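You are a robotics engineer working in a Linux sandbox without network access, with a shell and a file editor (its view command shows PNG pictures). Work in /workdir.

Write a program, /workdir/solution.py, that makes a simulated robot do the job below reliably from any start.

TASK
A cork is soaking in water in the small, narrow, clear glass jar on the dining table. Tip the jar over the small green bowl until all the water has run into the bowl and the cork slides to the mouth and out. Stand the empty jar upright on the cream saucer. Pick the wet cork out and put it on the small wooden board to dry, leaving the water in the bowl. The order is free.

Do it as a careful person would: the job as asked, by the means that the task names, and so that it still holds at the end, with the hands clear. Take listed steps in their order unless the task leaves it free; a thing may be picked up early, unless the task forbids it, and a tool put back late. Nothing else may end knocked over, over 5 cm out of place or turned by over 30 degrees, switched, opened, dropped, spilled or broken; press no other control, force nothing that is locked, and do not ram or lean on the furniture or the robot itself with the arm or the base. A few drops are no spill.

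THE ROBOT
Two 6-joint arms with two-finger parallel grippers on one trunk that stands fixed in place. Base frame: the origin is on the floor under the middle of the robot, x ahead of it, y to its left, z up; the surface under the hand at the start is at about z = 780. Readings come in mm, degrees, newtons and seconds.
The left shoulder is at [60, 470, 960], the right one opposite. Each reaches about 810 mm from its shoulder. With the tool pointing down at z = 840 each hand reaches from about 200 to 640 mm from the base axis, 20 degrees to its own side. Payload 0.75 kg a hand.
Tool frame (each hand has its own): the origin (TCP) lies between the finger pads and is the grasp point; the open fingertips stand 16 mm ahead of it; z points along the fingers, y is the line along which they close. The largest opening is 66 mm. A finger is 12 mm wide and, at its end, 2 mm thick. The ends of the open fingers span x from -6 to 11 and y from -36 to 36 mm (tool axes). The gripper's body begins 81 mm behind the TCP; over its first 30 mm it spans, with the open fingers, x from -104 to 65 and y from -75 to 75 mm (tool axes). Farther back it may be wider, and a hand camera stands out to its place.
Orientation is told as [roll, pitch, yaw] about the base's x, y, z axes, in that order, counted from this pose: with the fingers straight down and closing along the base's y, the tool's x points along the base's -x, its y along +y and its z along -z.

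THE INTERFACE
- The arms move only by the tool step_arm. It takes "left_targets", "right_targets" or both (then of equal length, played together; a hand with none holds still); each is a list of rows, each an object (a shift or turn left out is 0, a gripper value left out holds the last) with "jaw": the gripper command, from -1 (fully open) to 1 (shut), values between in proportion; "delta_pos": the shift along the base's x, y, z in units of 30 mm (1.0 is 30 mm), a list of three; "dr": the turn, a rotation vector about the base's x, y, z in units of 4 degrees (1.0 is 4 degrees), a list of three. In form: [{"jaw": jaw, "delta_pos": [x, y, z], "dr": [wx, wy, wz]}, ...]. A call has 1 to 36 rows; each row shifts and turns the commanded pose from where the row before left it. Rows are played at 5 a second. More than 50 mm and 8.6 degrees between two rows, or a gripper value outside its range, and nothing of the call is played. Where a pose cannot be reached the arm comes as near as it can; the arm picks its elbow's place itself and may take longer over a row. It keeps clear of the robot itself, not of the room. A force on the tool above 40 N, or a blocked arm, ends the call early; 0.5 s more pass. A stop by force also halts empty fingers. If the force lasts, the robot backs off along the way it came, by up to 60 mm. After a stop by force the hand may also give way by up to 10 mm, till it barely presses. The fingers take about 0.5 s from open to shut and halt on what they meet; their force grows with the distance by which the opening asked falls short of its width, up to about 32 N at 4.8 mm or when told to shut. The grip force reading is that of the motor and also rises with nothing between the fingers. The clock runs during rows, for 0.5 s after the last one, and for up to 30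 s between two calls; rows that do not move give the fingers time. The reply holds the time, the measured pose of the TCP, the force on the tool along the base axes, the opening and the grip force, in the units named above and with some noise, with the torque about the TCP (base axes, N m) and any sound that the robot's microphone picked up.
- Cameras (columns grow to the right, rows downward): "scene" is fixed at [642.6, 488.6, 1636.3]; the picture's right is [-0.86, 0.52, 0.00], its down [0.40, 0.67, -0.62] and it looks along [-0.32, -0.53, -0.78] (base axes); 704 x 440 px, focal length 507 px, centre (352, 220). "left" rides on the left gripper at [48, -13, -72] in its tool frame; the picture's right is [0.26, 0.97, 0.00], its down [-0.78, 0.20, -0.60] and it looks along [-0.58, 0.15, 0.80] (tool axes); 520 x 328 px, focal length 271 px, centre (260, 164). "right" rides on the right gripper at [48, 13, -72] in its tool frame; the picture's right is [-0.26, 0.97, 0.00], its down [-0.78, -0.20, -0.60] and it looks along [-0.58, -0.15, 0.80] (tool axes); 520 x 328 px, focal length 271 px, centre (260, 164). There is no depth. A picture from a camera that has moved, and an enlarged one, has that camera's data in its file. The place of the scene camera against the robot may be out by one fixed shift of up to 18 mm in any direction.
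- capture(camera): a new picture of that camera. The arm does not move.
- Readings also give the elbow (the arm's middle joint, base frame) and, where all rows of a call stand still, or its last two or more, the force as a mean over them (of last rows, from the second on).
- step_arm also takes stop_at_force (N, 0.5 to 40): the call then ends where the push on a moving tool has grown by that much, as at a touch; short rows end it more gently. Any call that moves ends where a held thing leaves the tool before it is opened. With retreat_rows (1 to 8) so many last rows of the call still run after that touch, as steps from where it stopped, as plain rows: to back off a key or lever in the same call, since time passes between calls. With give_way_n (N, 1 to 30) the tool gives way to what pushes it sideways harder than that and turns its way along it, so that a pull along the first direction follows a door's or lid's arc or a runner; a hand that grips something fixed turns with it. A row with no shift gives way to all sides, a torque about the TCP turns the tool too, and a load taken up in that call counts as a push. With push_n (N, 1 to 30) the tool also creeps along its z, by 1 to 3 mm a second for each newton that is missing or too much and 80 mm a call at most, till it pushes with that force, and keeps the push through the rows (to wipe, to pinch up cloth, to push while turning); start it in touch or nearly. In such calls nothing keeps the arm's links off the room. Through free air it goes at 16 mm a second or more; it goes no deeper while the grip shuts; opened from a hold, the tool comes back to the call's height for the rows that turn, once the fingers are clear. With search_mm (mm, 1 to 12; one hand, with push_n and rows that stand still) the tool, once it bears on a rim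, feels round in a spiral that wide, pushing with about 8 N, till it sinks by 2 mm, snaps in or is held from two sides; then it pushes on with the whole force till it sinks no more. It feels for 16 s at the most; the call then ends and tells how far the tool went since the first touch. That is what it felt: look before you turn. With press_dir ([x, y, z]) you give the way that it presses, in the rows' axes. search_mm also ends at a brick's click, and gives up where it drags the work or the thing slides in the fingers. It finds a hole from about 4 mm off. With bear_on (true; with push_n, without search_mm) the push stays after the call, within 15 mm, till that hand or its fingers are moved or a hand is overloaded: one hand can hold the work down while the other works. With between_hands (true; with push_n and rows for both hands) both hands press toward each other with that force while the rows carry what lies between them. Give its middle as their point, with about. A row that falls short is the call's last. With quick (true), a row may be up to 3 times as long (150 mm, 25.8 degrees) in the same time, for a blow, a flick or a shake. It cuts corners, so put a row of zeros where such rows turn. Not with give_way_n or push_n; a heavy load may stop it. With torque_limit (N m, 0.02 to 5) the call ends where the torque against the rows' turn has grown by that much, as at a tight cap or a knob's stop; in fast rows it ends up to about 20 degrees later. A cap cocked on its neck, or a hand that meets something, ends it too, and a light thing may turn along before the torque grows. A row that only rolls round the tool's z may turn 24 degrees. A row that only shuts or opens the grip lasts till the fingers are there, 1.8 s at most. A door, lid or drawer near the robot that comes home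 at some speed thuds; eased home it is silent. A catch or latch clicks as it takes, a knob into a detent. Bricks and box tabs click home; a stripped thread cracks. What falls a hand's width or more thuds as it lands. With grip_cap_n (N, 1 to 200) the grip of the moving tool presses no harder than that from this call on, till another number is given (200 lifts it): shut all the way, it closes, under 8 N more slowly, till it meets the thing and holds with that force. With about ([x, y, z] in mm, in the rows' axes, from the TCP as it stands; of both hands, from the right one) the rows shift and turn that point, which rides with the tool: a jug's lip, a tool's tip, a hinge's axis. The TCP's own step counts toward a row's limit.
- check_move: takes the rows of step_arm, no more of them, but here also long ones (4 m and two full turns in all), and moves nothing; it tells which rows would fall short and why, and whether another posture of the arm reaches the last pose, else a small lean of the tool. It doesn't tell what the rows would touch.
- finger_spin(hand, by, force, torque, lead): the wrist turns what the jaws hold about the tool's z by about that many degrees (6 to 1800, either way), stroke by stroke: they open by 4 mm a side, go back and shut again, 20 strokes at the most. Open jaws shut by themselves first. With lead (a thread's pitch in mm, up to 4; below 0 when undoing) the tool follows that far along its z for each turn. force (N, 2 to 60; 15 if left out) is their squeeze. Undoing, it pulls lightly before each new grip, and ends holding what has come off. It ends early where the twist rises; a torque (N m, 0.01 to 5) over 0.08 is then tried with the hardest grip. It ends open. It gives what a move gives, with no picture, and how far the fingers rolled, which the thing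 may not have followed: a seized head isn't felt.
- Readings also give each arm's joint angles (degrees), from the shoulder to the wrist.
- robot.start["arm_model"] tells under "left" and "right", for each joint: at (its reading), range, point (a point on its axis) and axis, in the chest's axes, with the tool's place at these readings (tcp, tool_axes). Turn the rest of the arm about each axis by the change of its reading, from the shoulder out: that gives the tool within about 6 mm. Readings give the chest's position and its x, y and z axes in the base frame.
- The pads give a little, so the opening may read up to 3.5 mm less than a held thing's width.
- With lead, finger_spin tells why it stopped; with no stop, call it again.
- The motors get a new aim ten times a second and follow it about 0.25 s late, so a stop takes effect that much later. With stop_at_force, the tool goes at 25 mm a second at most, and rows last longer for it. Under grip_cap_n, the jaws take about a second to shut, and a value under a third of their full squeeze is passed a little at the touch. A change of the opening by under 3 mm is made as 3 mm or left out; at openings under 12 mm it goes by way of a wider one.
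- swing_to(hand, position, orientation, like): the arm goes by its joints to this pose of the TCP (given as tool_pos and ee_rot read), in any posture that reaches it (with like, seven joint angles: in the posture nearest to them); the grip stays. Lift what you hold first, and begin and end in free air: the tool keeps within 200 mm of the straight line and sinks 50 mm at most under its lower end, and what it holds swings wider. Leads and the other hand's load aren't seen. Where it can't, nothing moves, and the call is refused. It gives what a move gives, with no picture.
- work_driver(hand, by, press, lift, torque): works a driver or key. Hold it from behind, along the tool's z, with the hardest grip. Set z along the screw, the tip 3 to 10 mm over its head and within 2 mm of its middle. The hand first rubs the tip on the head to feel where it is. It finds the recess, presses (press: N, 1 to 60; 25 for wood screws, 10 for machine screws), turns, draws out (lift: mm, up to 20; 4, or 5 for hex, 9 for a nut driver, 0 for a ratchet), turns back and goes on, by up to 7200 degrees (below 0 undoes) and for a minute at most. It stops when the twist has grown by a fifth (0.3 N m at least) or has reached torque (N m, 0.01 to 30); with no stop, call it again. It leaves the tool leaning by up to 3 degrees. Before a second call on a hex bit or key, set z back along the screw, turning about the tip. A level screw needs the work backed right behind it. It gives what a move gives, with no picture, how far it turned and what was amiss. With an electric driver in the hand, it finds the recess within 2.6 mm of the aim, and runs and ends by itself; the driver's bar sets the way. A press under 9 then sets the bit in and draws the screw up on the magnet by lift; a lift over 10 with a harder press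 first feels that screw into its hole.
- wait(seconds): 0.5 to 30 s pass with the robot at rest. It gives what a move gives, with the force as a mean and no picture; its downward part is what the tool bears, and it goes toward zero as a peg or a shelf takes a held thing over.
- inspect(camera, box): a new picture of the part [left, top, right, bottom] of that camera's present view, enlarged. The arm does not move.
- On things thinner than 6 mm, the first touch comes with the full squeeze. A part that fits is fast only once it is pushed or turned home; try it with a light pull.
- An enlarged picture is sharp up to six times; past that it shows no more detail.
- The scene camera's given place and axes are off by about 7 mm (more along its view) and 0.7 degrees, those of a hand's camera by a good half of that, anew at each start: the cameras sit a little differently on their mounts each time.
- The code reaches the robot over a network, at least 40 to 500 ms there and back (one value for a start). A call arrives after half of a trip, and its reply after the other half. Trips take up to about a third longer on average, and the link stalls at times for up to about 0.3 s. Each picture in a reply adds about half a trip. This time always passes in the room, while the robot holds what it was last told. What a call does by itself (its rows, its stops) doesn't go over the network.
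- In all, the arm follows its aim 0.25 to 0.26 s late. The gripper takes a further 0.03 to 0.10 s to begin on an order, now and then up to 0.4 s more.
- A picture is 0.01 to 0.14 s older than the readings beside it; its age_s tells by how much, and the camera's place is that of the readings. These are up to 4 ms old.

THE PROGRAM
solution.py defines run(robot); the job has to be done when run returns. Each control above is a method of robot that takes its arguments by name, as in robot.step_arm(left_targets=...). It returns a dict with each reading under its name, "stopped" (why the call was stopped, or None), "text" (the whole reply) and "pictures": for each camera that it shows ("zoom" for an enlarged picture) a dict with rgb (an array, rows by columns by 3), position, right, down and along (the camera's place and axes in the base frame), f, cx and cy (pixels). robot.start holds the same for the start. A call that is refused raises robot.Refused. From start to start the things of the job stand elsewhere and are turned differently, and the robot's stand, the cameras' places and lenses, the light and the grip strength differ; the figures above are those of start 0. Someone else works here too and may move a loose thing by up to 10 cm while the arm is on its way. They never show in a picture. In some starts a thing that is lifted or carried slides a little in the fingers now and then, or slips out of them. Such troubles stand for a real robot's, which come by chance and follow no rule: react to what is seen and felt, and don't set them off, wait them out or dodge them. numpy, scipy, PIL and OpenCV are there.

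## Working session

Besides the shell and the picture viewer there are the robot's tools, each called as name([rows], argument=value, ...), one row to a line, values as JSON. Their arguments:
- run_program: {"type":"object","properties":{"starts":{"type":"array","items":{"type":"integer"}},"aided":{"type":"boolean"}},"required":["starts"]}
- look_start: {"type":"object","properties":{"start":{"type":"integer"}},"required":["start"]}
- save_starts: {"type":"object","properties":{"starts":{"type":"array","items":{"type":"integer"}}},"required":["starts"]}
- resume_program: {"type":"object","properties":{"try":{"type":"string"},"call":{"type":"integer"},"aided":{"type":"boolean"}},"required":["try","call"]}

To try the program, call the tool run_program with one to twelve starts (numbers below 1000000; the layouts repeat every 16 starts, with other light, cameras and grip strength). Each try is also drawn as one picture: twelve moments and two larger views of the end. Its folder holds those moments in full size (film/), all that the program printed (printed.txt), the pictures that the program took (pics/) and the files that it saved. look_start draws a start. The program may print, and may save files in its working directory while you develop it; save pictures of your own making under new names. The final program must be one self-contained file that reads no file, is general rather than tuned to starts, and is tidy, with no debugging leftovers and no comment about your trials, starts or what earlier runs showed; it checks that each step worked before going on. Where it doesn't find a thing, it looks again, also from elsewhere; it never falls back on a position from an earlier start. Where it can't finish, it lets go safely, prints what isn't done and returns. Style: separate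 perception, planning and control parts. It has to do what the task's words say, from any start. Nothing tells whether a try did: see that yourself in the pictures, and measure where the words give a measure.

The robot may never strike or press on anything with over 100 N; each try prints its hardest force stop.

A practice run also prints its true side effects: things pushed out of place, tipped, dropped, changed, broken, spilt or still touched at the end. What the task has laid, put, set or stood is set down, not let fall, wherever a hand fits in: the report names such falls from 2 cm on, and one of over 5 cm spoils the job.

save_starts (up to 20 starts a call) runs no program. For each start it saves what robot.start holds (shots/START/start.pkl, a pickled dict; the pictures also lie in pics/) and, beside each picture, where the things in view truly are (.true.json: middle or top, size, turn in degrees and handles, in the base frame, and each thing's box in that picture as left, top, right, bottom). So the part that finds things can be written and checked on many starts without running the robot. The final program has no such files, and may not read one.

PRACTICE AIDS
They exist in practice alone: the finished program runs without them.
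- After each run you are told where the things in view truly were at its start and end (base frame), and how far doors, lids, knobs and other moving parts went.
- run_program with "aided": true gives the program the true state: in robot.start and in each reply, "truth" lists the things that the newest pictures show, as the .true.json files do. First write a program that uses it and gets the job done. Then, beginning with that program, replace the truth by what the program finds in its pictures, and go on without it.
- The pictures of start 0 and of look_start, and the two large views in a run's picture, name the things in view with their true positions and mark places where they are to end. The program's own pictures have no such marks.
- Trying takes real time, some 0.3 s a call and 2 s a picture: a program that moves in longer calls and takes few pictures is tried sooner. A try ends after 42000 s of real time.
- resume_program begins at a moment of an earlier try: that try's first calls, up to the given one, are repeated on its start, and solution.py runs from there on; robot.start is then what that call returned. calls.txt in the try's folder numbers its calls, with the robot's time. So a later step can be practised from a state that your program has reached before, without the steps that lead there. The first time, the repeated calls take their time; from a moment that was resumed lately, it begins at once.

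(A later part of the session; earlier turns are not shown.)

```bash
cd /workdir/runs; cat 005_start16/log.txt 2>/dev/null | head -150 || true; ls 005_start16; cat 005_start16/printed.txt | head -150
```

```text
calls.txt
film
film.png
log.pkl
pics
printed.txt
solution.py
      true glass jar [470.0, 70.0, 828.0]
      true bowl [402.0, -70.0, 811.0]
      true saucer [470.0, 230.0, 789.0]
      true cork [470.0, 70.0, 812.0]
      true wooden board [470.0, -280.0, 791.0]
#0   find bowl 0.75 b0 [394.8 -75.7 781. ] yaw 121 lean [0. 0.] moved [-55.2 -75.7   0. ] 0.80s
#0   find saucer 1.00 b0 [461.9 229.1 781.1] yaw -0 lean [0. 0.] moved [ 11.9 229.1   0.1] 0.23s
#0   find board 0.81 b0 [ 465.3 -286.6  781. ] yaw 90 lean [0. 0.] moved [  15.3 -286.6    0. ] 1.93s
#1 r t=7.0 n=13 [ 412.2 -395.2 1041. ] err [-4.  -1.4 -3.1] dq [-0.6  0.4  0.2  0.9  1.2 -0.7] way -++0-- F [-8.7, -0.6, -2.0] w 66.1
      mount left [  6.   -3.5 -12.4] 0.89
#3   find jar 0.96 b0 [459.6  71.9 779.5] yaw 4 lean [-0.3  0.2] moved [31.2 -4.8 -1.5] 0.32s
#4 l t=12.9 n=3 [459.6  71.9 951.5] err [ -1.8   1.  -20.4] dq [-0.2  2.   0.2  0.4 -0.6 -0.6] way -+-++- F [-11.2, 7.5, 2.7] w 66.1
#5   find jar 0.96 b0 [460.6  72.  784.6] yaw -3 lean [ 0.5 -0.2] moved [1.1 0.1 5. ] 0.29s
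#6 l t=15.0 n=1 [460.6  72.  911.6] err [1.5 1.1 0. ] dq [-0.1  0.  -0.2 -0.8  0.2  0.7] way -++++- F [2.4, -0.5, 4.6] w 66.1
#7   find jar 0.91 b0 [461.   71.2 785.4] yaw 0 lean [0.6 0.2] moved [ 0.3 -0.8  0.9] 0.29s
#8 l t=18.2 n=7 [461.   71.2 852.4] err [ 2.2  1.4 -0.7] dq [-0.1  0.1 -0.2 -0.2  0.5  0.4] way ++++-- F [0.5, -0.8, 6.1] w 66.1
      true cork [470.  69. 811.] tilt 38 yaw -75.0
#9 jaw 47.3 32.7 [462.3, 71.9, 851.9]
      true glass jar [472.  69. 933.] tilt 1 yaw -89.0
      true cork [472.  69. 915.] tilt 38 yaw -74.0
#10 l t=22.1 n=7 [462.3  71.9 958. ] err [ 0.5  0.3 -4.6] dq [ 0.   0.4  0.1  0.5  0.3 -0.4] way +----+ F [0.1, -1.8, -9.3] w 47.3
      true glass jar [403. -81. 944.] tilt 4 yaw -101.0
      true cork [403. -82. 926.] tilt 41 yaw -86.0
#11 l t=24.2 n=6 [394.8 -75.7 963. ] err [0.  0.7 0.8] dq [-0.1 -0.2  0.2  0.7 -0.1 -0.7] way ++---+ F [-9.6, 12.5, -0.2] w 47.0
#12   find bowl 0.68 b0 [395.6 -64.  785.5] yaw 4 lean [0. 0.] moved [ 0.8 11.8  4.5] 0.13s
      true glass jar [401. -72. 927.] tilt 2 yaw -101.0
      true cork [401. -73. 909.] tilt 40 yaw -86.0
#13 l t=25.9 n=1 [395.6 -64.  952.5] err [-2.5 -2.4 -5.6] dq [ 0.2  0.8 -0.8 -1.1 -0.9  1. ] way --+++- F [13.7, -16.3, -4.4] w 47.0
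#14   find bowl 0.69 b0 [390.7 -64.6 780. ] yaw 62 lean [-0.  0.] moved [-4.9 -0.6 -5.6] 0.13s
#15   cork share 0.289
      true glass jar [360. -90. 917.] tilt 39 yaw -67.0
      true cork [350. -96. 902.] tilt 74 yaw -36.0
#16 l t=29.3 n=8 [362.2 -79.8 930. ] err [1.7 2.  3. ] dq [-0.1 -0.6  0.6  0.7  0.8 -0.7] way ++++++ F [1.9, 0.5, 1.1] w 47.0
#17   find bowl 0.09 b0 [395.  -66.6 780.8] yaw 116 lean [-0.  0.] moved [ 4.3 -2.   0.8] 0.10s
      true glass jar [ 356. -115.  896.] tilt 84 yaw -38.0
      true cork [ 350. -124.  888.] tilt 89 yaw -36.0
#18 l t=33.5 n=14 [364.5 -94.4 900.6] err [-0.7 -0.8  1.3] dq [ 0.2 -0.2 -0.2 -0.7  0.5  0.4] way -+++-+ F [0.1, -2.2, 3.4] w 47.0
      true glass jar [397. -93. 933.] tilt 135 yaw -43.0
      true cork [413. -59. 798.] tilt 90 yaw -130.0
#19 l t=39.8 n=27 [391.5 -73.5 922.1] err [ 1.6 -0.   1.2] dq [-0.  -0.1 -0.1  0.3  0.2 -0.2] way -+++-+ F [0.7, -2.8, 3.8] w 47.0
      true glass jar [396. -72. 918.] tilt 7 yaw -100.0
#20 l t=47.0 n=26 [390.7 -64.6 939. ] err [-2.2  0.2 -1.2] dq [-0.1  0.1 -0.   0.3 -1.   0.2] way -+-+-- F [-12.0, 11.2, 1.8] w 46.7
#21   cork share 0.035
      true glass jar [396. -72. 934.] tilt 7 yaw -101.0
#22 l t=48.7 n=2 [388.5 -64.4 958. ] err [-0.2  0.2 -5.4] dq [ 0.   0.4  0.2  0.4  0.3 -0.6] way -----+ F [-1.1, -0.4, -10.1] w 46.7
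      true glass jar [472. 225. 945.] tilt 10 yaw -73.0
#23 l t=51.8 n=11 [461.9 229.1 963. ] err [-0.4 -0.9  7.7] dq [ 0.2 -0.9 -0.2 -1.2  0.1  1. ] way --++-- F [14.0, -7.4, -6.0] w 47.0
#24   find saucer 0.97 b0 [461.  230.8 784.9] yaw 0 lean [ 0.5 -0. ] moved [-0.8  1.8  3.9] 0.07s
      true glass jar [471. 228. 899.] tilt 9 yaw -72.0
#25 l t=53.6 n=2 [461.  230.8 926.9] err [ 0.5  0.9 -0.8] dq [-0.   0.1  0.1  0.8  0.2 -0.4] way -+++-- F [0.4, -3.0, 5.2] w 47.0
#26   find saucer 0.97 b0 [463.6 230.2 786.1] yaw -3 lean [ 0.6 -0.3] moved [ 2.5 -0.6  1.2] 0.06s
      true glass jar [473. 227. 895.] tilt 9 yaw -73.0
#27 l t=55.3 n=1 [463.6 230.2 923.1] err [ 0.2 -0.1 -1.2] dq [-0.   0.2 -0.2 -0.5 -0.1  0.3] way -+-+-- F [-12.6, 2.6, 1.3] w 47.0
      true glass jar [472. 228. 839.] tilt 10 yaw -72.0
#28 l t=57.4 n=6 [463.6 230.2 870.1] err [1.  1.8 0.4] dq [-0.2 -0.1 -0.  -0.2  0.2  0.3] way -+++-- F [1.1, -0.3, 5.2] w 47.0
      true glass jar [472. 228. 837.] tilt 10 yaw -72.0
#29 l t=58.5 n=1 [463.6 230.2 866.1] err [1.3 1.6 2. ] dq [-0.2 -0.3 -0.  -0.   0.2  0.3] way ++++-- F [1.7, 0.1, 7.1] w 47.0
#30 l t=59.7 n=1 [463.6 230.2 862.1] err [2.2 1.  5.8] dq [-0.2 -0.7 -0.1 -0.4  0.2  0.8] way ++++-- F [-4.2, 2.7, 11.0] w 47.0
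      true glass jar [478. 221. 833.] tilt 0 yaw -73.0
#31 jaw 65.8 0.1 [465.8, 231.1, 868.0]
#32 l t=64.0 n=5 [442.1 259.6 908.5] err [ 0.9 -1.6  4.2] dq [ 0.1 -0.4 -0.1  0.5 -0.2 -0.2] way --+-++ F [12.2, -4.4, -7.2] w 65.8
#33 l t=65.6 n=3 [443. 258. 951.] err [-0.7  1.  -0.3] dq [-0.1 -0.1  0.3  0.7  0.  -0.6] way ----++ F [0.6, -2.0, -7.8] w 65.8
      mount left [  5.9  -3.4 -12.1] 0.99
#34   find jar 0.46 b0 [467.4 222.  791.7] yaw 2 lean [1.9 1.1] moved [ 3.8 -8.2  0.7] 0.07s
#35 l t=67.9 n=4 [ 442.3  259.  1008. ] err [ 0.5  0.9 -0.6] dq [-0.2  0.1  0.   0.2 -0.1 -0.5] way -----+ F [-0.1, -1.7, -8.2] w 65.8
#36 l t=69.9 n=5 [ 490.5  378.5 1048. ] err [-0.2  0.1  0. ] dq [ 0.  -0.1  0.2  0.2  0.2 -0.2] way -----+ F [1.6, -2.0, -8.5] w 65.8
#37 r t=73.0 n=11 [ 357.8 -104.9  971. ] err [1.  2.1 0.1] dq [-0.  -0.3  0.4  0.2 -1.1  0.3] way ++--+- F [-10.9, -15.0, -4.8] w 66.1
      mount right [ 5.4 -0.2 -2.5] 0.88
#38   find bowl 0.92 b0 [411.5 -76.2 785.5] yaw -3 lean [-0.  0.] moved [ 20.8 -11.6   4.5] 0.12s
#39 r t=75.2 n=3 [394.2 -95.6 910.5] err [-3.9 -1.9 -1.8] dq [ 0.2 -0.3  0.9 -0.   0.  -0.2] way -+---- F [-12.1, -13.7, -0.5] w 66.1
      mount right [ 4.5  0.3 -0.2] 0.91
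#40   find bowl 0.82 b0 [408.5 -73.6 780.5] yaw -16 lean [-0. -0.] moved [-3.   2.6 -5. ] 0.15s
#41   find cork 0.80 b0 [418.2 -61.4 785.6] yaw 149 lean [-0. -0.] moved [ 9.7 12.2  0. ] 0.31s
#42 r t=80.8 n=15 [403.7 -52.7 887.9] err [ 2.1  0.4 -1.3] dq [ 0.4 -0.2  0.7 -1.4 -1.3  0.3] way ++--++ F [-14.7, -17.8, -2.7] w 66.1
#43   find cork 0.79 b0 [420.2 -61.1 785.7] yaw 145 lean [0. 0.] moved [2.  0.3 0.1] 0.25s
#44 jaw 40.0 0.1 [405.5, -51.8, 886.6]
#45 r t=84.4 n=2 [420.2 -61.1 841. ] err [-2.  -0.4  0.1] dq [ 0.3  0.1 -0.2 -0.5  0.6  0.3] way -+++-+ F [-1.6, -1.7, 4.7] w 40.0
#46   find cork 0.82 b0 [414.5 -59.4 785.8] yaw 145 lean [0. 0.] moved [-5.7  1.7  0.1] 0.31s
#47 r t=86.2 n=1 [413.1 -62.8 838.1] err [-0.2 -0.6 -3.6] dq [-0.1  0.2  0.4  0.3 -0.6  0.4] way +-++-+ F [17.1, 19.6, -3.0] w 40.0
#48 r t=87.8 n=3 [413.1 -62.8 810.1] err [0.2 0.5 4. ] dq [-0.  -0.5  0.2  0.1 -0.1  0.2] way +++--- F [0.2, 0.3, 5.4] w 40.0
#49 r t=88.9 n=1 [413.1 -62.8 806.1] err [0.4 0.4 4.6] dq [-0.1 -0.7  0.3  0.2 -0.2  0.2] way +++--- F [2.8, 2.6, 4.5] w 40.0
#50 r t=90.0 n=1 [413.1 -62.8 802.1] err [ 0.6 -0.2  4. ] dq [-0.  -0.4 -0.1 -0.1  0.3  0.1] way ++---- F [-12.4, -13.9, 4.2] w 40.0
#51 r t=91.2 n=1 [413.1 -62.8 798.1] err [ 0.6 -0.   4.2] dq [-0.  -0.6  0.3 -0.1 -0.1  0.1] way +++--- F [-0.1, -0.9, 4.5] w 40.0
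      true cork [414. -74. 799.] tilt 98 yaw 74.0
#52 r t=92.3 n=1 [413.1 -62.8 796.1] err [0.6 0.5 3.7] dq [-0.  -0.3 -0.1  0.   0.3  0.1] way ++---- F [-13.7, -15.4, 3.0] w 40.0
      true bowl [405. -70. 811.] tilt 0 yaw -134.0
      true cork [420. -71. 799.] tilt 88 yaw -120.0
#53 jaw 22.0 16.1 [413.7, -60.8, 798.9]
      true cork [420. -69. 907.] tilt 88 yaw -116.0
#54 r t=96.9 n=7 [413.7 -60.8 906. ] err [0.7 1.4 0.5] dq [ 0.1  0.  -0.1 -0.1 -0.3  0.1] way +---+- F [0.0, -1.2, -8.3] w 21.8
      true cork [ 443. -273.  936.] tilt 88 yaw -113.0
#55 r t=100.0 n=8 [ 435.8 -265.8  931. ] err [1.7 0.5 6.7] dq [-0.3 -0.3 -0.9  0.7  0.8 -0.5] way --++-- F [15.3, 8.9, 0.4] w 21.8
#56   find board 0.74 b0 [ 475.5 -283.6  783.3] yaw 95 lean [1.3 0.6] moved [10.2  2.9  2.3] 0.23s
      true cork [ 457. -275.  911.] tilt 88 yaw -113.0
#57 r t=102.0 n=2 [ 452.6 -267.5  913.3] err [-1.2 -0.2 -0.5] dq [-0.   0.1 -0.   0.1  0.3 -0.1] way -+---- F [-13.9, -6.6, -0.3] w 21.8
#58   find board 0.77 b0 [ 474.5 -282.8  783.1] yaw 96 lean [1.6 0.5] moved [-1.   0.9 -0.3] 0.22s
      true cork [ 483. -290.  908.] tilt 87 yaw -106.0
#59 r t=103.7 n=1 [ 474.5 -282.8  909.8] err [ 1.7 -0.  -0.2] dq [-0.1  0.1 -0.2 -0.1 -0.2 -0.1] way -+--+- F [-15.9, -6.3, -1.3] w 21.8
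      true cork [ 480. -294.  827.] tilt 86 yaw -104.0
#60 r t=106.6 n=10 [ 474.5 -282.8  828.2] err [-0.8 -2.1  0.6] dq [-0.1 -0.4  0.6 -0.3 -0.3  0.1] way -+++-- F [3.1, 0.5, 6.0] w 21.8
      true cork [ 482. -293.  825.] tilt 86 yaw -103.0
#61 r t=107.8 n=1 [ 474.5 -282.8  824.2] err [ 0.2 -1.4  1.9] dq [-0.1 -0.5  0.4 -0.1 -0.4  0. ] way -+-+-- F [-5.6, -2.6, 4.8] w 21.8
      true cork [ 482. -293.  821.] tilt 86 yaw -103.0
#62 r t=108.9 n=1 [ 474.5 -282.8  820.2] err [ 0.5 -0.8  1.9] dq [-0.1 -0.4  0.3 -0.1 -0.3 -0. ] way ++-+-- F [-4.5, -3.0, 4.2] w 21.5
      true cork [ 483. -292.  816.] tilt 86 yaw -102.0
#63 r t=110.0 n=1 [ 474.5 -282.8  816.2] err [ 1.2 -0.2  1.7] dq [-0.  -0.3  0.1 -0.2 -0.3  0.1] way ++-+-- F [-3.4, -2.5, 4.4] w 21.5
#64 r t=111.2 n=1 [ 474.5 -282.8  812.2] err [2.4 0.4 4. ] dq [-0.  -0.5 -0.  -0.2 -0.2  0.2] way ++-+-- F [-2.0, -1.3, 8.4] w 21.5
      true cork [ 484. -292.  812.] tilt 90 yaw -134.0
      true wooden board [ 468. -282.  791.] tilt 0 yaw -90.0
#65 jaw 40.0 0.0 [477.2, -280.7, 816.7]
#66 r t=114.7 n=5 [ 476.1 -281.6  876.7] err [-0.1  1.  -1.7] dq [ 0.1  0.   0.3 -0.1 -0.6  0.2] way +--++- F [-0.4, -0.3, -9.2] w 40.6
#67 r t=116.6 n=5 [ 476.  -280.6  951. ] err [0.4 0.6 0.9] dq [ 0.   0.1 -0.3  0.   0.2 -0.1] way +--++- F [0.2, 1.2, -7.5] w 40.6
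#68 jaw 66.1 0.0 [477.0, -279.9, 955.0]
#69 r t=121.3 n=11 [ 438.  -299.2  941. ] err [-0.3 -1.1  2.9] dq [-0.5  0.1 -0.8  0.9  1.3 -0.7] way --+--- F [14.8, 7.3, -0.9] w 66.1
#70   find board 0.86 b0 [ 456.4 -284.8  792.4] yaw 5 lean [4.  1.4] moved [-18.1  -2.   11.4] 0.23s
#71   find cork 0.81 b0 [ 484.1 -300.   812.5] yaw 142 lean [-0.  0.] moved [ 27.7 -15.2   0. ] 0.30s
#72 r t=124.6 n=4 [ 437.7 -300.3 1001. ] err [ 2.1  0.8 -0.2] dq [-0.   0.2 -0.3  0.  -0.2  0.1] way ----++ F [0.7, 0.5, -8.6] w 66.1
#73 r t=126.4 n=4 [ 412.2 -395.2 1041. ] err [ 0.6 -1.1  3. ] dq [-0.2 -0.  -0.5  0.   0.5 -0.1] way --+-+- F [12.6, 3.6, 1.1] w 66.1
Done: pour the water and the cork into the bowl.
Done: stand the jar on the saucer.
Done: clear the left hand.
Done: put the cork on the board.
Done: clear the right hand.
```

View /workdir/start0/pics/000_scene.png

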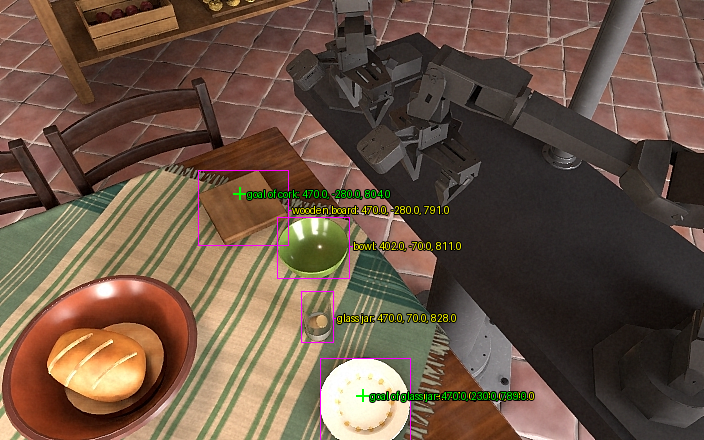

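```bash
cd /workdir/dev; cat t_mount.py; echo ------; cat t_wb.py; echo ------; cat t_scene.py; echo -----; cat an_cork.py; echo; cd ../runs; grep -n -B12 -A25 "Trouble" 005_start30/printed.txt | cut -c1-190 | head -70
```

```text
from common import *
from PIL import Image
def pics(d,side):
    for f in sorted(glob.glob(f'/workdir/runs/{d}/pics/*_{side}.png')):
        j=json.load(open(f[:-3]+'json')); j['rgb']=np.array(Image.open(f).convert('RGB')); yield f,j
def views(d,side):
    L=pickle.load(open(f'/workdir/runs/{d}/log.pkl','rb')); st=L[0][1]; w=66; W=[]
    for x in L:
        if x[0]=='call':
            w=x[4].get(side+'_gripper_width',w)
            if x[2]=='capture' and x[3]['camera']==side: W.append(w)
    v0=View.of(st['pictures'][side]); A0=gt.rot_of(st[side+'_ee_rot'])
    for (f,j),w in zip(pics(d,side),[66]+W):
        v=View.of(j); M=v.axes.T@v0.axes; axes=M@A0; v.pivot=v.position+M@(st[side+'_tool_pos']-v0.position)
        yield f,v,axes,w
if __name__=='__main__':
    ims=[]
    for d in sys.argv[2:]:
        out=[]; FF=[]
        for f,v,axes,w in views(d,sys.argv[1]):
            if w>64 and len(out)<7:
                FF.append(finger_field(v)); sh,sc=mount_shift(v,np.mean(FF,0),axes,w); out.append('%s %.2f'%(sh,sc))
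                if len(out) in (2,3):
                    im=np.clip((v.rgb/255)**.6*255,0,255).astype(np.uint8); im=cv2.resize(im,None,fx=2,fy=2,interpolation=cv2.INTER_CUBIC)
                    for e in finger_edges(w):
                        P=np.vstack([np.linspace(e[i],e[i+1],12) for i in range(3)])@axes.T+v.pivot
                        for p in (v.project(P-axes@sh)+.5)*2-.5: cv2.circle(im,tuple(p.round().astype(int)),1,(255,0,255),-1)
                    ims.append(im[120:480,180:900])
        print(d,' | '.join(out))
    mont(ims[:8],2,'m0.png')
------
from common import *
def beige(v):
    red,blue=tints(v); low=cv2.erode(red,np.ones((11,11)))
    m=(low<red-.2)&(low<0.0)&(cv2.dilate(red,np.ones((5,5)))<red+.03)&(v.rgb[...,1]>50)&(blue<-.1)
    return np.median(red[m]),np.median(blue[m]),m
def patch(v,P):
    m=v.cover(P); r,b=tints(v); return np.median(r[m]),np.median(b[m])
if __name__=='__main__':
  R={c:[] for c in('scene','left','right')}; ims=[]
  for n in list(range(16))+list(range(100,140)):
    st=pickle.load(open(f'/workdir/shots/{n}/start.pkl','rb')); T={t['name']:at_height(t['centre'],781) for t in json.load(open(f'/workdir/shots/{n}/pics/000_scene.true.json'))['things']}
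    for c in R:
        v=View.of(st['pictures'][c]); r,b,m=beige(v); row=[r,b,m.sum()]
        if c=='scene': row+=patch(v,T['wooden board']+rings([(30,20)]))
        R[c].append(row)
        if n in(3,100): im=v.rgb.astype(np.uint8); im[m]=(255,0,255); ims.append(im)
  np.set_printoptions(precision=3)
  for c in R:
    a=np.array(R[c]); print(c,'mean',a.mean(0),'sd',a.std(0),'min',a.min(0),'max',a.max(0))
  a=np.array(R['scene']); d=a[:,3:5]-a[:,:2]; print('board-beige',d.mean(0),d.std(0),d.min(0),d.max(0))
  mont(ims,3,'m0.png',.7)
------
from common import *
from multiprocessing import Pool
def one(n):
    st=pickle.load(open(f'/workdir/shots/{n}/start.pkl','rb')); T={t['name']:at_height(t['centre'],781) for t in json.load(open(f'/workdir/shots/{n}/pics/000_scene.true.json'))['things']}
    T['bread']=T['saucer']+[334,-254,0]
    v=View.of(st['pictures']['scene'],white_balance(st['pictures']['scene'])); row=[]; SS=[]
    for sh,k in((BOWL,'bowl'),(SAUCER,'saucer'),(BOARD,'wooden board'),(BREAD_BOWL,'bread')):
        t=time.process_time(); s=find(v,sh,WORK_AREA,WORK_RADIUS); t=time.process_time()-t; SS.append(s)
        m=v.cover(s.points()); f=v.free&~(cv2.dilate(m.astype(np.uint8),np.ones((9,9)))>0)
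        s2=find(replace(v,free=f),sh,WORK_AREA,WORK_RADIUS)
        row.append([*(s.place-T[k])[:2],s.score,s2.score,t])
    return n,np.array(row),v.position,draw(v,SS)
if __name__=='__main__':
    R=Pool(os.cpu_count()).map(one,list(range(16))+list(range(100,140))); A=np.array([r[1] for r in R]); np.set_printoptions(precision=2)
    for k,nm in enumerate(['bowl','saucer','board','bread']):
        rel=A[:,k,:2]-A[:,0,:2]; print(nm,'abs err max',np.linalg.norm(A[:,k,:2],axis=1).max().round(),'rel to bowl mean',rel.mean(0),'max',np.linalg.norm(rel,axis=1).max().round(),'scores',np.sort(A[:,k,2])[:5],'false',np.sort(A[:,k,3])[-4:],'cpu %.1f'%A[:,k,4].mean())
    P=np.array([r[2] for r in R]); print(P[np.argsort(P[:,1])][::4].round().tolist())
    idx=list(np.argsort(A[:,2,2])[:3])+list(np.argsort(A[:,3,2])[:2])+list(np.argsort(A[:,0,2])[:1])
    mont([R[i][3] for i in idx],3,'m0.png',.8,[R[i][0] for i in idx])
-----
from common import *
for d in sys.argv[1:]:
    L=pickle.load(open(f'/workdir/runs/{d}/log.pkl','rb')); last=None; T={}; bowl0=None; print('==',d); prevw=66
    for x in L:
        if x[0]=='find' and x[3]['pivot'] is not None and x[2] in('CORK_IN_BOWL',): last=x
        if x[0]=='find' and x[3]['pivot'] is not None and x[2]=='BOWL': lb=x
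        if x[0]=='call':
            for t in x[4].get('truth',[]): T[t['name']]=t
            if x[2]=='step_arm' and 'right_targets' in x[3] and last is not None:
                r=x[4]
                if x[3].get('grip_cap_n'):
                    A=gt.rot_of(r['right_ee_rot']); b=T['bowl']; c=T['cork']
                    print('  grip #%d w %.1f tcp-seenfoot'%(x[1],r['right_gripper_width']),np.array(r['right_tool_pos'])-last[5][0],'body',last[5][4],'score %.2f'%last[5][2],'tooltilt %.0f'%np.degrees(np.arccos(-A[2,2])),'| before: cork-bowl',np.array(c0['centre'])-at_height(b0['centre'],781),'tilt',c0['tilt'],'| bowl moved',np.array(b['centre'])-b0['centre'],b['yaw']-b0['yaw'],'seen bowl z %.0f'%lb[5][0][2]); last=None
            if x[2]=='capture' and 'bowl' in T and 'cork' in T: b0,c0=T['bowl'],T['cork']

18-#9 l t=20.1 n=6 [444.8  10.8 849.8] err [-3.7 -2.4 -0.8] dq [ 0.5 -0.   0.2  0.2  0.4  0.4] way ++++-- F [0.3, 2.1, 4.9] w 65.9
19-      true glass jar [466.  19. 828.] tilt 0 yaw -90.0
20-      true cork [466.  19. 812.] tilt 38 yaw -98.0
21-#10 jaw 46.9 32.7 [441.4, 8.3, 848.8]
22-      true glass jar [462.  12. 936.] tilt 1 yaw -91.0
23-      true cork [462.  11. 919.] tilt 39 yaw -98.0
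24-#11 l t=24.5 n=7 [441.4   8.3 958. ] err [-4.6 -1.9 -6.4] dq [ 0.5  0.3  0.6  0.8  0.4 -0.7] way +----+ F [-0.9, -1.0, -10.1] w 46.9
25-   TEXT stopped in row 4 (left hand): the held thing left the tool; the commanded pose is now the measured one ['heard: thud', 'stopped in row 4 (left hand): the held thing left the tool;
26-      true glass jar [480. -71. 805.] tilt 90 yaw -158.0
27-      true cork [487. -93. 796.] tilt 91 yaw -158.0
28-#13 jaw 0.0 24.1 [422.0, -58.2, 962.2]
29-#13 l t=28.9 n=6 [ 402.8 -129.7  963. ] err [19.2 71.5 -0.8] dq [ -5.  -10.8  19.8  11.7   6.7 -13.5] way ++---+ F [-2.3, 2.6, -3.3] w 0.0
30:Trouble: the left hand lost its hold.
31-#14 jaw 65.9 0.0 [421.7, -58.9, 963.0]
32-#15 l t=32.7 n=2 [421.7 -58.9 988. ] err [ 2.6 -3.8 19.8] dq [-0.  -0.6 -1.9 -0.6 -0.6  0.9] way +----+ F [-0.4, -0.4, -9.1] w 65.9
33-#16 l t=34.5 n=3 [ 444.8   10.8 1028. ] err [1.1 2.5 4.4] dq [-0.2 -0.5 -0.  -0.7 -0.1  0.8] way --+--+ F [13.9, -13.4, -1.9] w 65.9
34-#17   find jar 0.52 b0 [448.9 -67.3 783.7] yaw -13 lean [-2.3 -0.4] moved [  4.2 -78.1   2.7] 0.32s
35-#18 l t=37.5 n=4 [448.9 -67.3 955.7] err [-4.9  3.6 -1.3] dq [ 0.1 -1.1  2.3  1.9  0.8 -2.1] way ++-++- F [-11.6, 14.3, 1.7] w 65.9
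36-#19   find jar 0.46 b0 [443.9 -56.6 785.5] yaw 11 lean [-1.7 -1.5] moved [-5.  10.6  1.9] 0.25s
37-#20 l t=40.3 n=3 [444.  -63.7 988. ] err [ 3.2 -2.  -9.2] dq [-0.   1.4 -0.9 -0.6  0.1  0.2] way +----+ F [-0.4, 0.3, -8.6] w 65.9
38-#21 l t=41.9 n=2 [ 448.9  -67.3 1028. ] err [ 0.4 -0.3  1.3] dq [ 0.1  0.1 -0.7 -1.  -0.5  1.2] way +----+ F [3.5, -2.8, -7.1] w 65.9
39-#22   find jar 0.49 b0 [454.9 -68.9 783.8] yaw 1 lean [0.2 1.7] moved [ 5.9 -1.7  2.8] 0.26s
40-#23 l t=45.0 n=3 [ 521.2  -50.1 1048. ] err [-1.1 -1.5  4.1] dq [ 0.2 -0.1 -0.5 -0.3 -0.2 -0. ] way -+---+ F [-20.4, 18.5, -6.5] w 65.9
41-#24   find jar 0.67 b0 [ 648.  -128.2  780.6] yaw -7 lean [ 0.9 -0.4] moved [109.1 -60.9  -0.4] 0.24s
42-#24 l t=45.0 n=6 [614.9 -97.7 952.6] err [-94.8  46.1  99.5] dq [  1.5 -29.2  36.    7.2   5.2  -9.7] way -+---+ F None w 65.9
43:Trouble: the left arm cannot reach that far.
44-#25 l t=49.2 n=4 [ 444.8   10.8 1028. ] err [-3.3  1.8  0.4] dq [ 0.1 -0.7  0.9  0.   0.2  0.7] way --+++- F [14.9, -13.7, 0.7] w 65.9
45-#26   find jar 0.49 b0 [448.5 -64.  783.5] yaw 16 lean [-1.7 -0.4] moved [  3.7 -74.8   2.5] 0.19s
46-#27 l t=52.5 n=4 [ 534.8   10.8 1048. ] err [ 1.1 -0.9 -0.4] dq [-0.   0.1  0.3  0.7  0.8 -1.1] way -+---+ F [-18.4, 13.3, -4.5] w 65.9
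47-#28   find jar 0.50 b0 [445.  -39.  783.6] yaw -2 lean [ 1.7 -0.3] moved [-89.7 -49.8   2.6] 0.21s
48-#29 l t=56.3 n=7 [445.  -39.  955.6] err [3.9 5.5 1.8] dq [-0.8 -0.1 -0.   0.4 -0.9  0. ] way ++-+-- F [-19.5, 15.1, -0.6] w 65.9
49-#30   find jar 0.41 b0 [ 437.7 -101.9  784.9] yaw 5 lean [-0.5 -0.3] moved [ -7.4 -62.9   1.3] 0.30s
50-#31 l t=58.9 n=2 [448.9 -33.5 988. ] err [ 0.3 -2.6 -6.1] dq [ 0.1  1.2 -0.9  0.3 -0.3  0.1] way +----+ F [0.8, -0.7, -8.3] w 65.9
51-#32 l t=60.4 n=2 [ 442.5  -36.9 1028. ] err [ 1.2 -1.3  1.2] dq [ 0.1  0.3 -0.7 -0.1  0.1  0.4] way +----+ F [1.2, -0.3, -7.9] w 65.9
52-#33   find jar 0.42 b0 [462.3 -77.7 781.9] yaw 26 lean [ 0.1 -0.8] moved [ 17.3 -38.8   0.9] 0.23s
53-#34 l t=64.0 n=7 [ 529.1  -33.8 1048. ] err [-3.5 -0.8  6.1] dq [ 0.4 -0.7  0.1 -0.9 -0.1 -0.1] way ++--++ F [-6.5, 8.1, 0.2] w 65.9
54-#35   find jar 0.77 b0 [ 641.3 -119.2  784.8] yaw -7 lean [-0.2 -0.3] moved [106.3 -80.2   3.8] 0.36s
55-#35 l t=64.0 n=5 [608.1 -88.8 956.8] err [-82.5  54.2  97.3] dq [ -1.  -29.6  37.3  13.3   3.  -18.8] way ++--++ F None w 65.9
56:Trouble: the left arm cannot reach that far.
57-#36 l t=68.1 n=4 [ 444.8   10.8 1028. ] err [-0.4  4.8 -2.4] dq [-0.3 -0.6  1.2  0.1  0.4 -0.1] way +-+++- F [15.8, -12.6, 0.5] w 65.9
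58-#37   find jar 0.47 b0 [325.2  -8.1 787. ] yaw -0 lean [ 1.4 -1.4] moved [-119.5  -18.9    6. ] 0.27s
59-#38 l t=71.5 n=4 [ 534.8   10.8 1048. ] err [-1.1 -1.7  2.2] dq [ 0.2 -0.1  0.   0.2  0.3 -0.5] way -+---+ F [-18.4, 13.1, -5.6] w 65.9
60-#39   find jar 0.51 b0 [459.7 -71.3 784.4] yaw 5 lean [ 2.  -0.1] moved [-75.  -82.1   3.4] 0.30s
61-#40 l t=74.9 n=6 [459.7 -71.3 956.4] err [-2.1  2.2  0.4] dq [ 0.  -0.6  0.7 -0.4 -0.1  0.7] way +++++- F [1.0, 1.0, 5.5] w 65.9
62-#41   find jar 0.39 b0 [ 434.8 -106.9  789. ] yaw 3 lean [-0.1  1.3] moved [-24.9 -35.7   4.6] 0.34s
63-#42 l t=77.5 n=2 [457.6 -69.1 988. ] err [ 2.3 -3.5 -6.8] dq [ 0.1  1.3 -1.1  0.1  0.1 -0. ] way +----+ F [0.3, -0.1, -8.2] w 65.9
64-#43 l t=79.1 n=2 [ 459.7  -71.3 1028. ] err [-0.7 -0.2 -1.6] dq [ 0.1 -0.1  0.5 -0.   0.5 -0.4] way +----+ F [0.1, -0.6, -8.2] w 65.9
65-#44   find jar 0.41 b0 [ 437.2 -103.9  785. ] yaw 8 lean [-1.4  1.2] moved [-22.5 -32.7   4. ] 0.32s
66-#45 l t=82.3 n=3 [ 527.  -49. 1048.] err [-1.4  0.7  5.3] dq [-0.  -0.4 -0.1  0.3 -0.4 -0.2] way -+---+ F [-20.6, 18.0, -5.0] w 65.9
67-#46   find jar 0.69 b0 [ 644.9 -127.6  781. ] yaw -4 lean [0.2 0.3] moved [ 95.1 -56.3  -0. ] 0.33s
68-#46 l t=82.3 n=6 [611.8 -97.  953. ] err [-86.2  48.7 100.3] dq [  1.7 -29.3  36.2   3.3   6.4  -4.3] way -+---+ F None w 65.9
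69:Trouble: the left arm cannot reach that far.
70-#47 l t=86.6 n=4 [ 444.8   10.8 1028. ] err [-0.7  1.6  0.1] dq [-0.1 -0.2 -0.  -0.5 -0.6  0.6] way --+++- F [14.5, -13.7, -0.2] w 65.9
71-#48   find jar 0.51 b0 [325.  -13.3 788. ] yaw 3 lean [ 0.1 -1.1] moved [-119.8  -24.1    7. ] 0.31s
72-#49 l t=89.8 n=5 [325.  -13.3 960. ] err [3.1 1.2 3.4] dq [-0.3 -0.3 -0.1 -0.5  0.2  0.6] way +-+++- F [7.6, -8.3, -4.7] w 65.9
73-#50   find jar 0.80 b0 [222.4  10.3 787.2] yaw 6 lean [-0.4  0.1] moved [-102.6   23.6   -0.8] 0.30s
74-#51 l t=92.4 n=2 [328.1 -12.1 988. ] err [0.5 0.  0.6] dq [ 0.  -0.1  0.   0.1  0.2 -0. ] way +----+ F [-0.3, -0.6, -8.2] w 65.9
75-#52 l t=94.6 n=5 [ 222.4   10.3 1028. ] err [0.2 0.6 3.4] dq [-0.2 -0.4 -0.   0.3 -0.2 -0.3] way +-+--+ F [6.0, -13.5, -1.5] w 65.9
76-#53   find jar 0.62 b0 [217.8 111.4 780.7] yaw -7 lean [0.5 1.1] moved [ -4.5 101.1  -0.3] 0.31s
77-#54 l t=98.0 n=5 [217.8 111.4 952.7] err [-1.7  0.   6.6] dq [ 0.3 -1.2 -0.4 -3.3  0.3  3.7] way --++-- F [6.9, -11.6, -2.8] w 65.9
78-#55   find jar 0.63 b0 [206.3 126.5 779.5] yaw 7 lean [1.3 0.3] moved [-11.6  15.1  -1.2] 0.35s
79-#56 l t=101.1 n=2 [206.3 126.5 906.5] err [-1.7  5.5 -2.3] dq [ 0.1 -0.9  0.8 -1.1  1.3  1.8] way -+++-- F [-0.9, -2.5, 6.8] w 65.9
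80-#57   find jar 0.73 b0 [246.2  59.9 779.7] yaw 17 lean [1.1 1.5] moved [ 39.9 -66.6   0.1] 0.31s
81-#58 l t=104.5 n=6 [204.6 132.  988. ] err [-3.1 -3.5  0.8] dq [-0.1  0.7 -0.3  2.  -1.4 -2.2] way -----+ F [-3.1, -2.7, -7.6] w 65.9
82-#59 l t=106.5 n=4 [ 246.2   59.9 1028. ] err [ 1.  -1.1 -9.2] dq [-0.2  1.2  0.1  1.1 -0.1 -1.8] way ++--++ F [-7.8, 9.1, -2.3] w 65.9
83-#60   find jar 0.65 b0 [218.6  -2.1 785.1] yaw 9 lean [-2.1 -1.6] moved [-27.5 -62.    4.1] 0.34s
84-#61 l t=109.5 n=4 [218.6  -2.1 957.1] err [-2.1  0.8 -2.7] dq [ 0.2  0.1  0.3 -0.2  0.1  0.5] way ++-++- F [-4.5, 11.9, 2.3] w 65.9
85-#62   find jar 0.54 b0 [207.7 -37.  782.4] yaw 1 lean [-2.  -0.3] moved [-11.  -34.9  -2.8] 0.31s
86-#63 l t=112.3 n=3 [216.5  -1.3 988. ] err [0.3 0.3 0.8] dq [ 0.1 -0.2  0.2  0.4  0.4 -0.8] way +----+ F [-0.4, -1.9, -8.9] w 65.9
87-#64 l t=113.9 n=2 [ 207.7  -37.  1028. ] err [ 1.5 -0.4 -1.1] dq [-0.   0.2  0.   0.   0.3  0. ] way ++---+ F [-6.1, 13.3, -2.7] w 65.9
```

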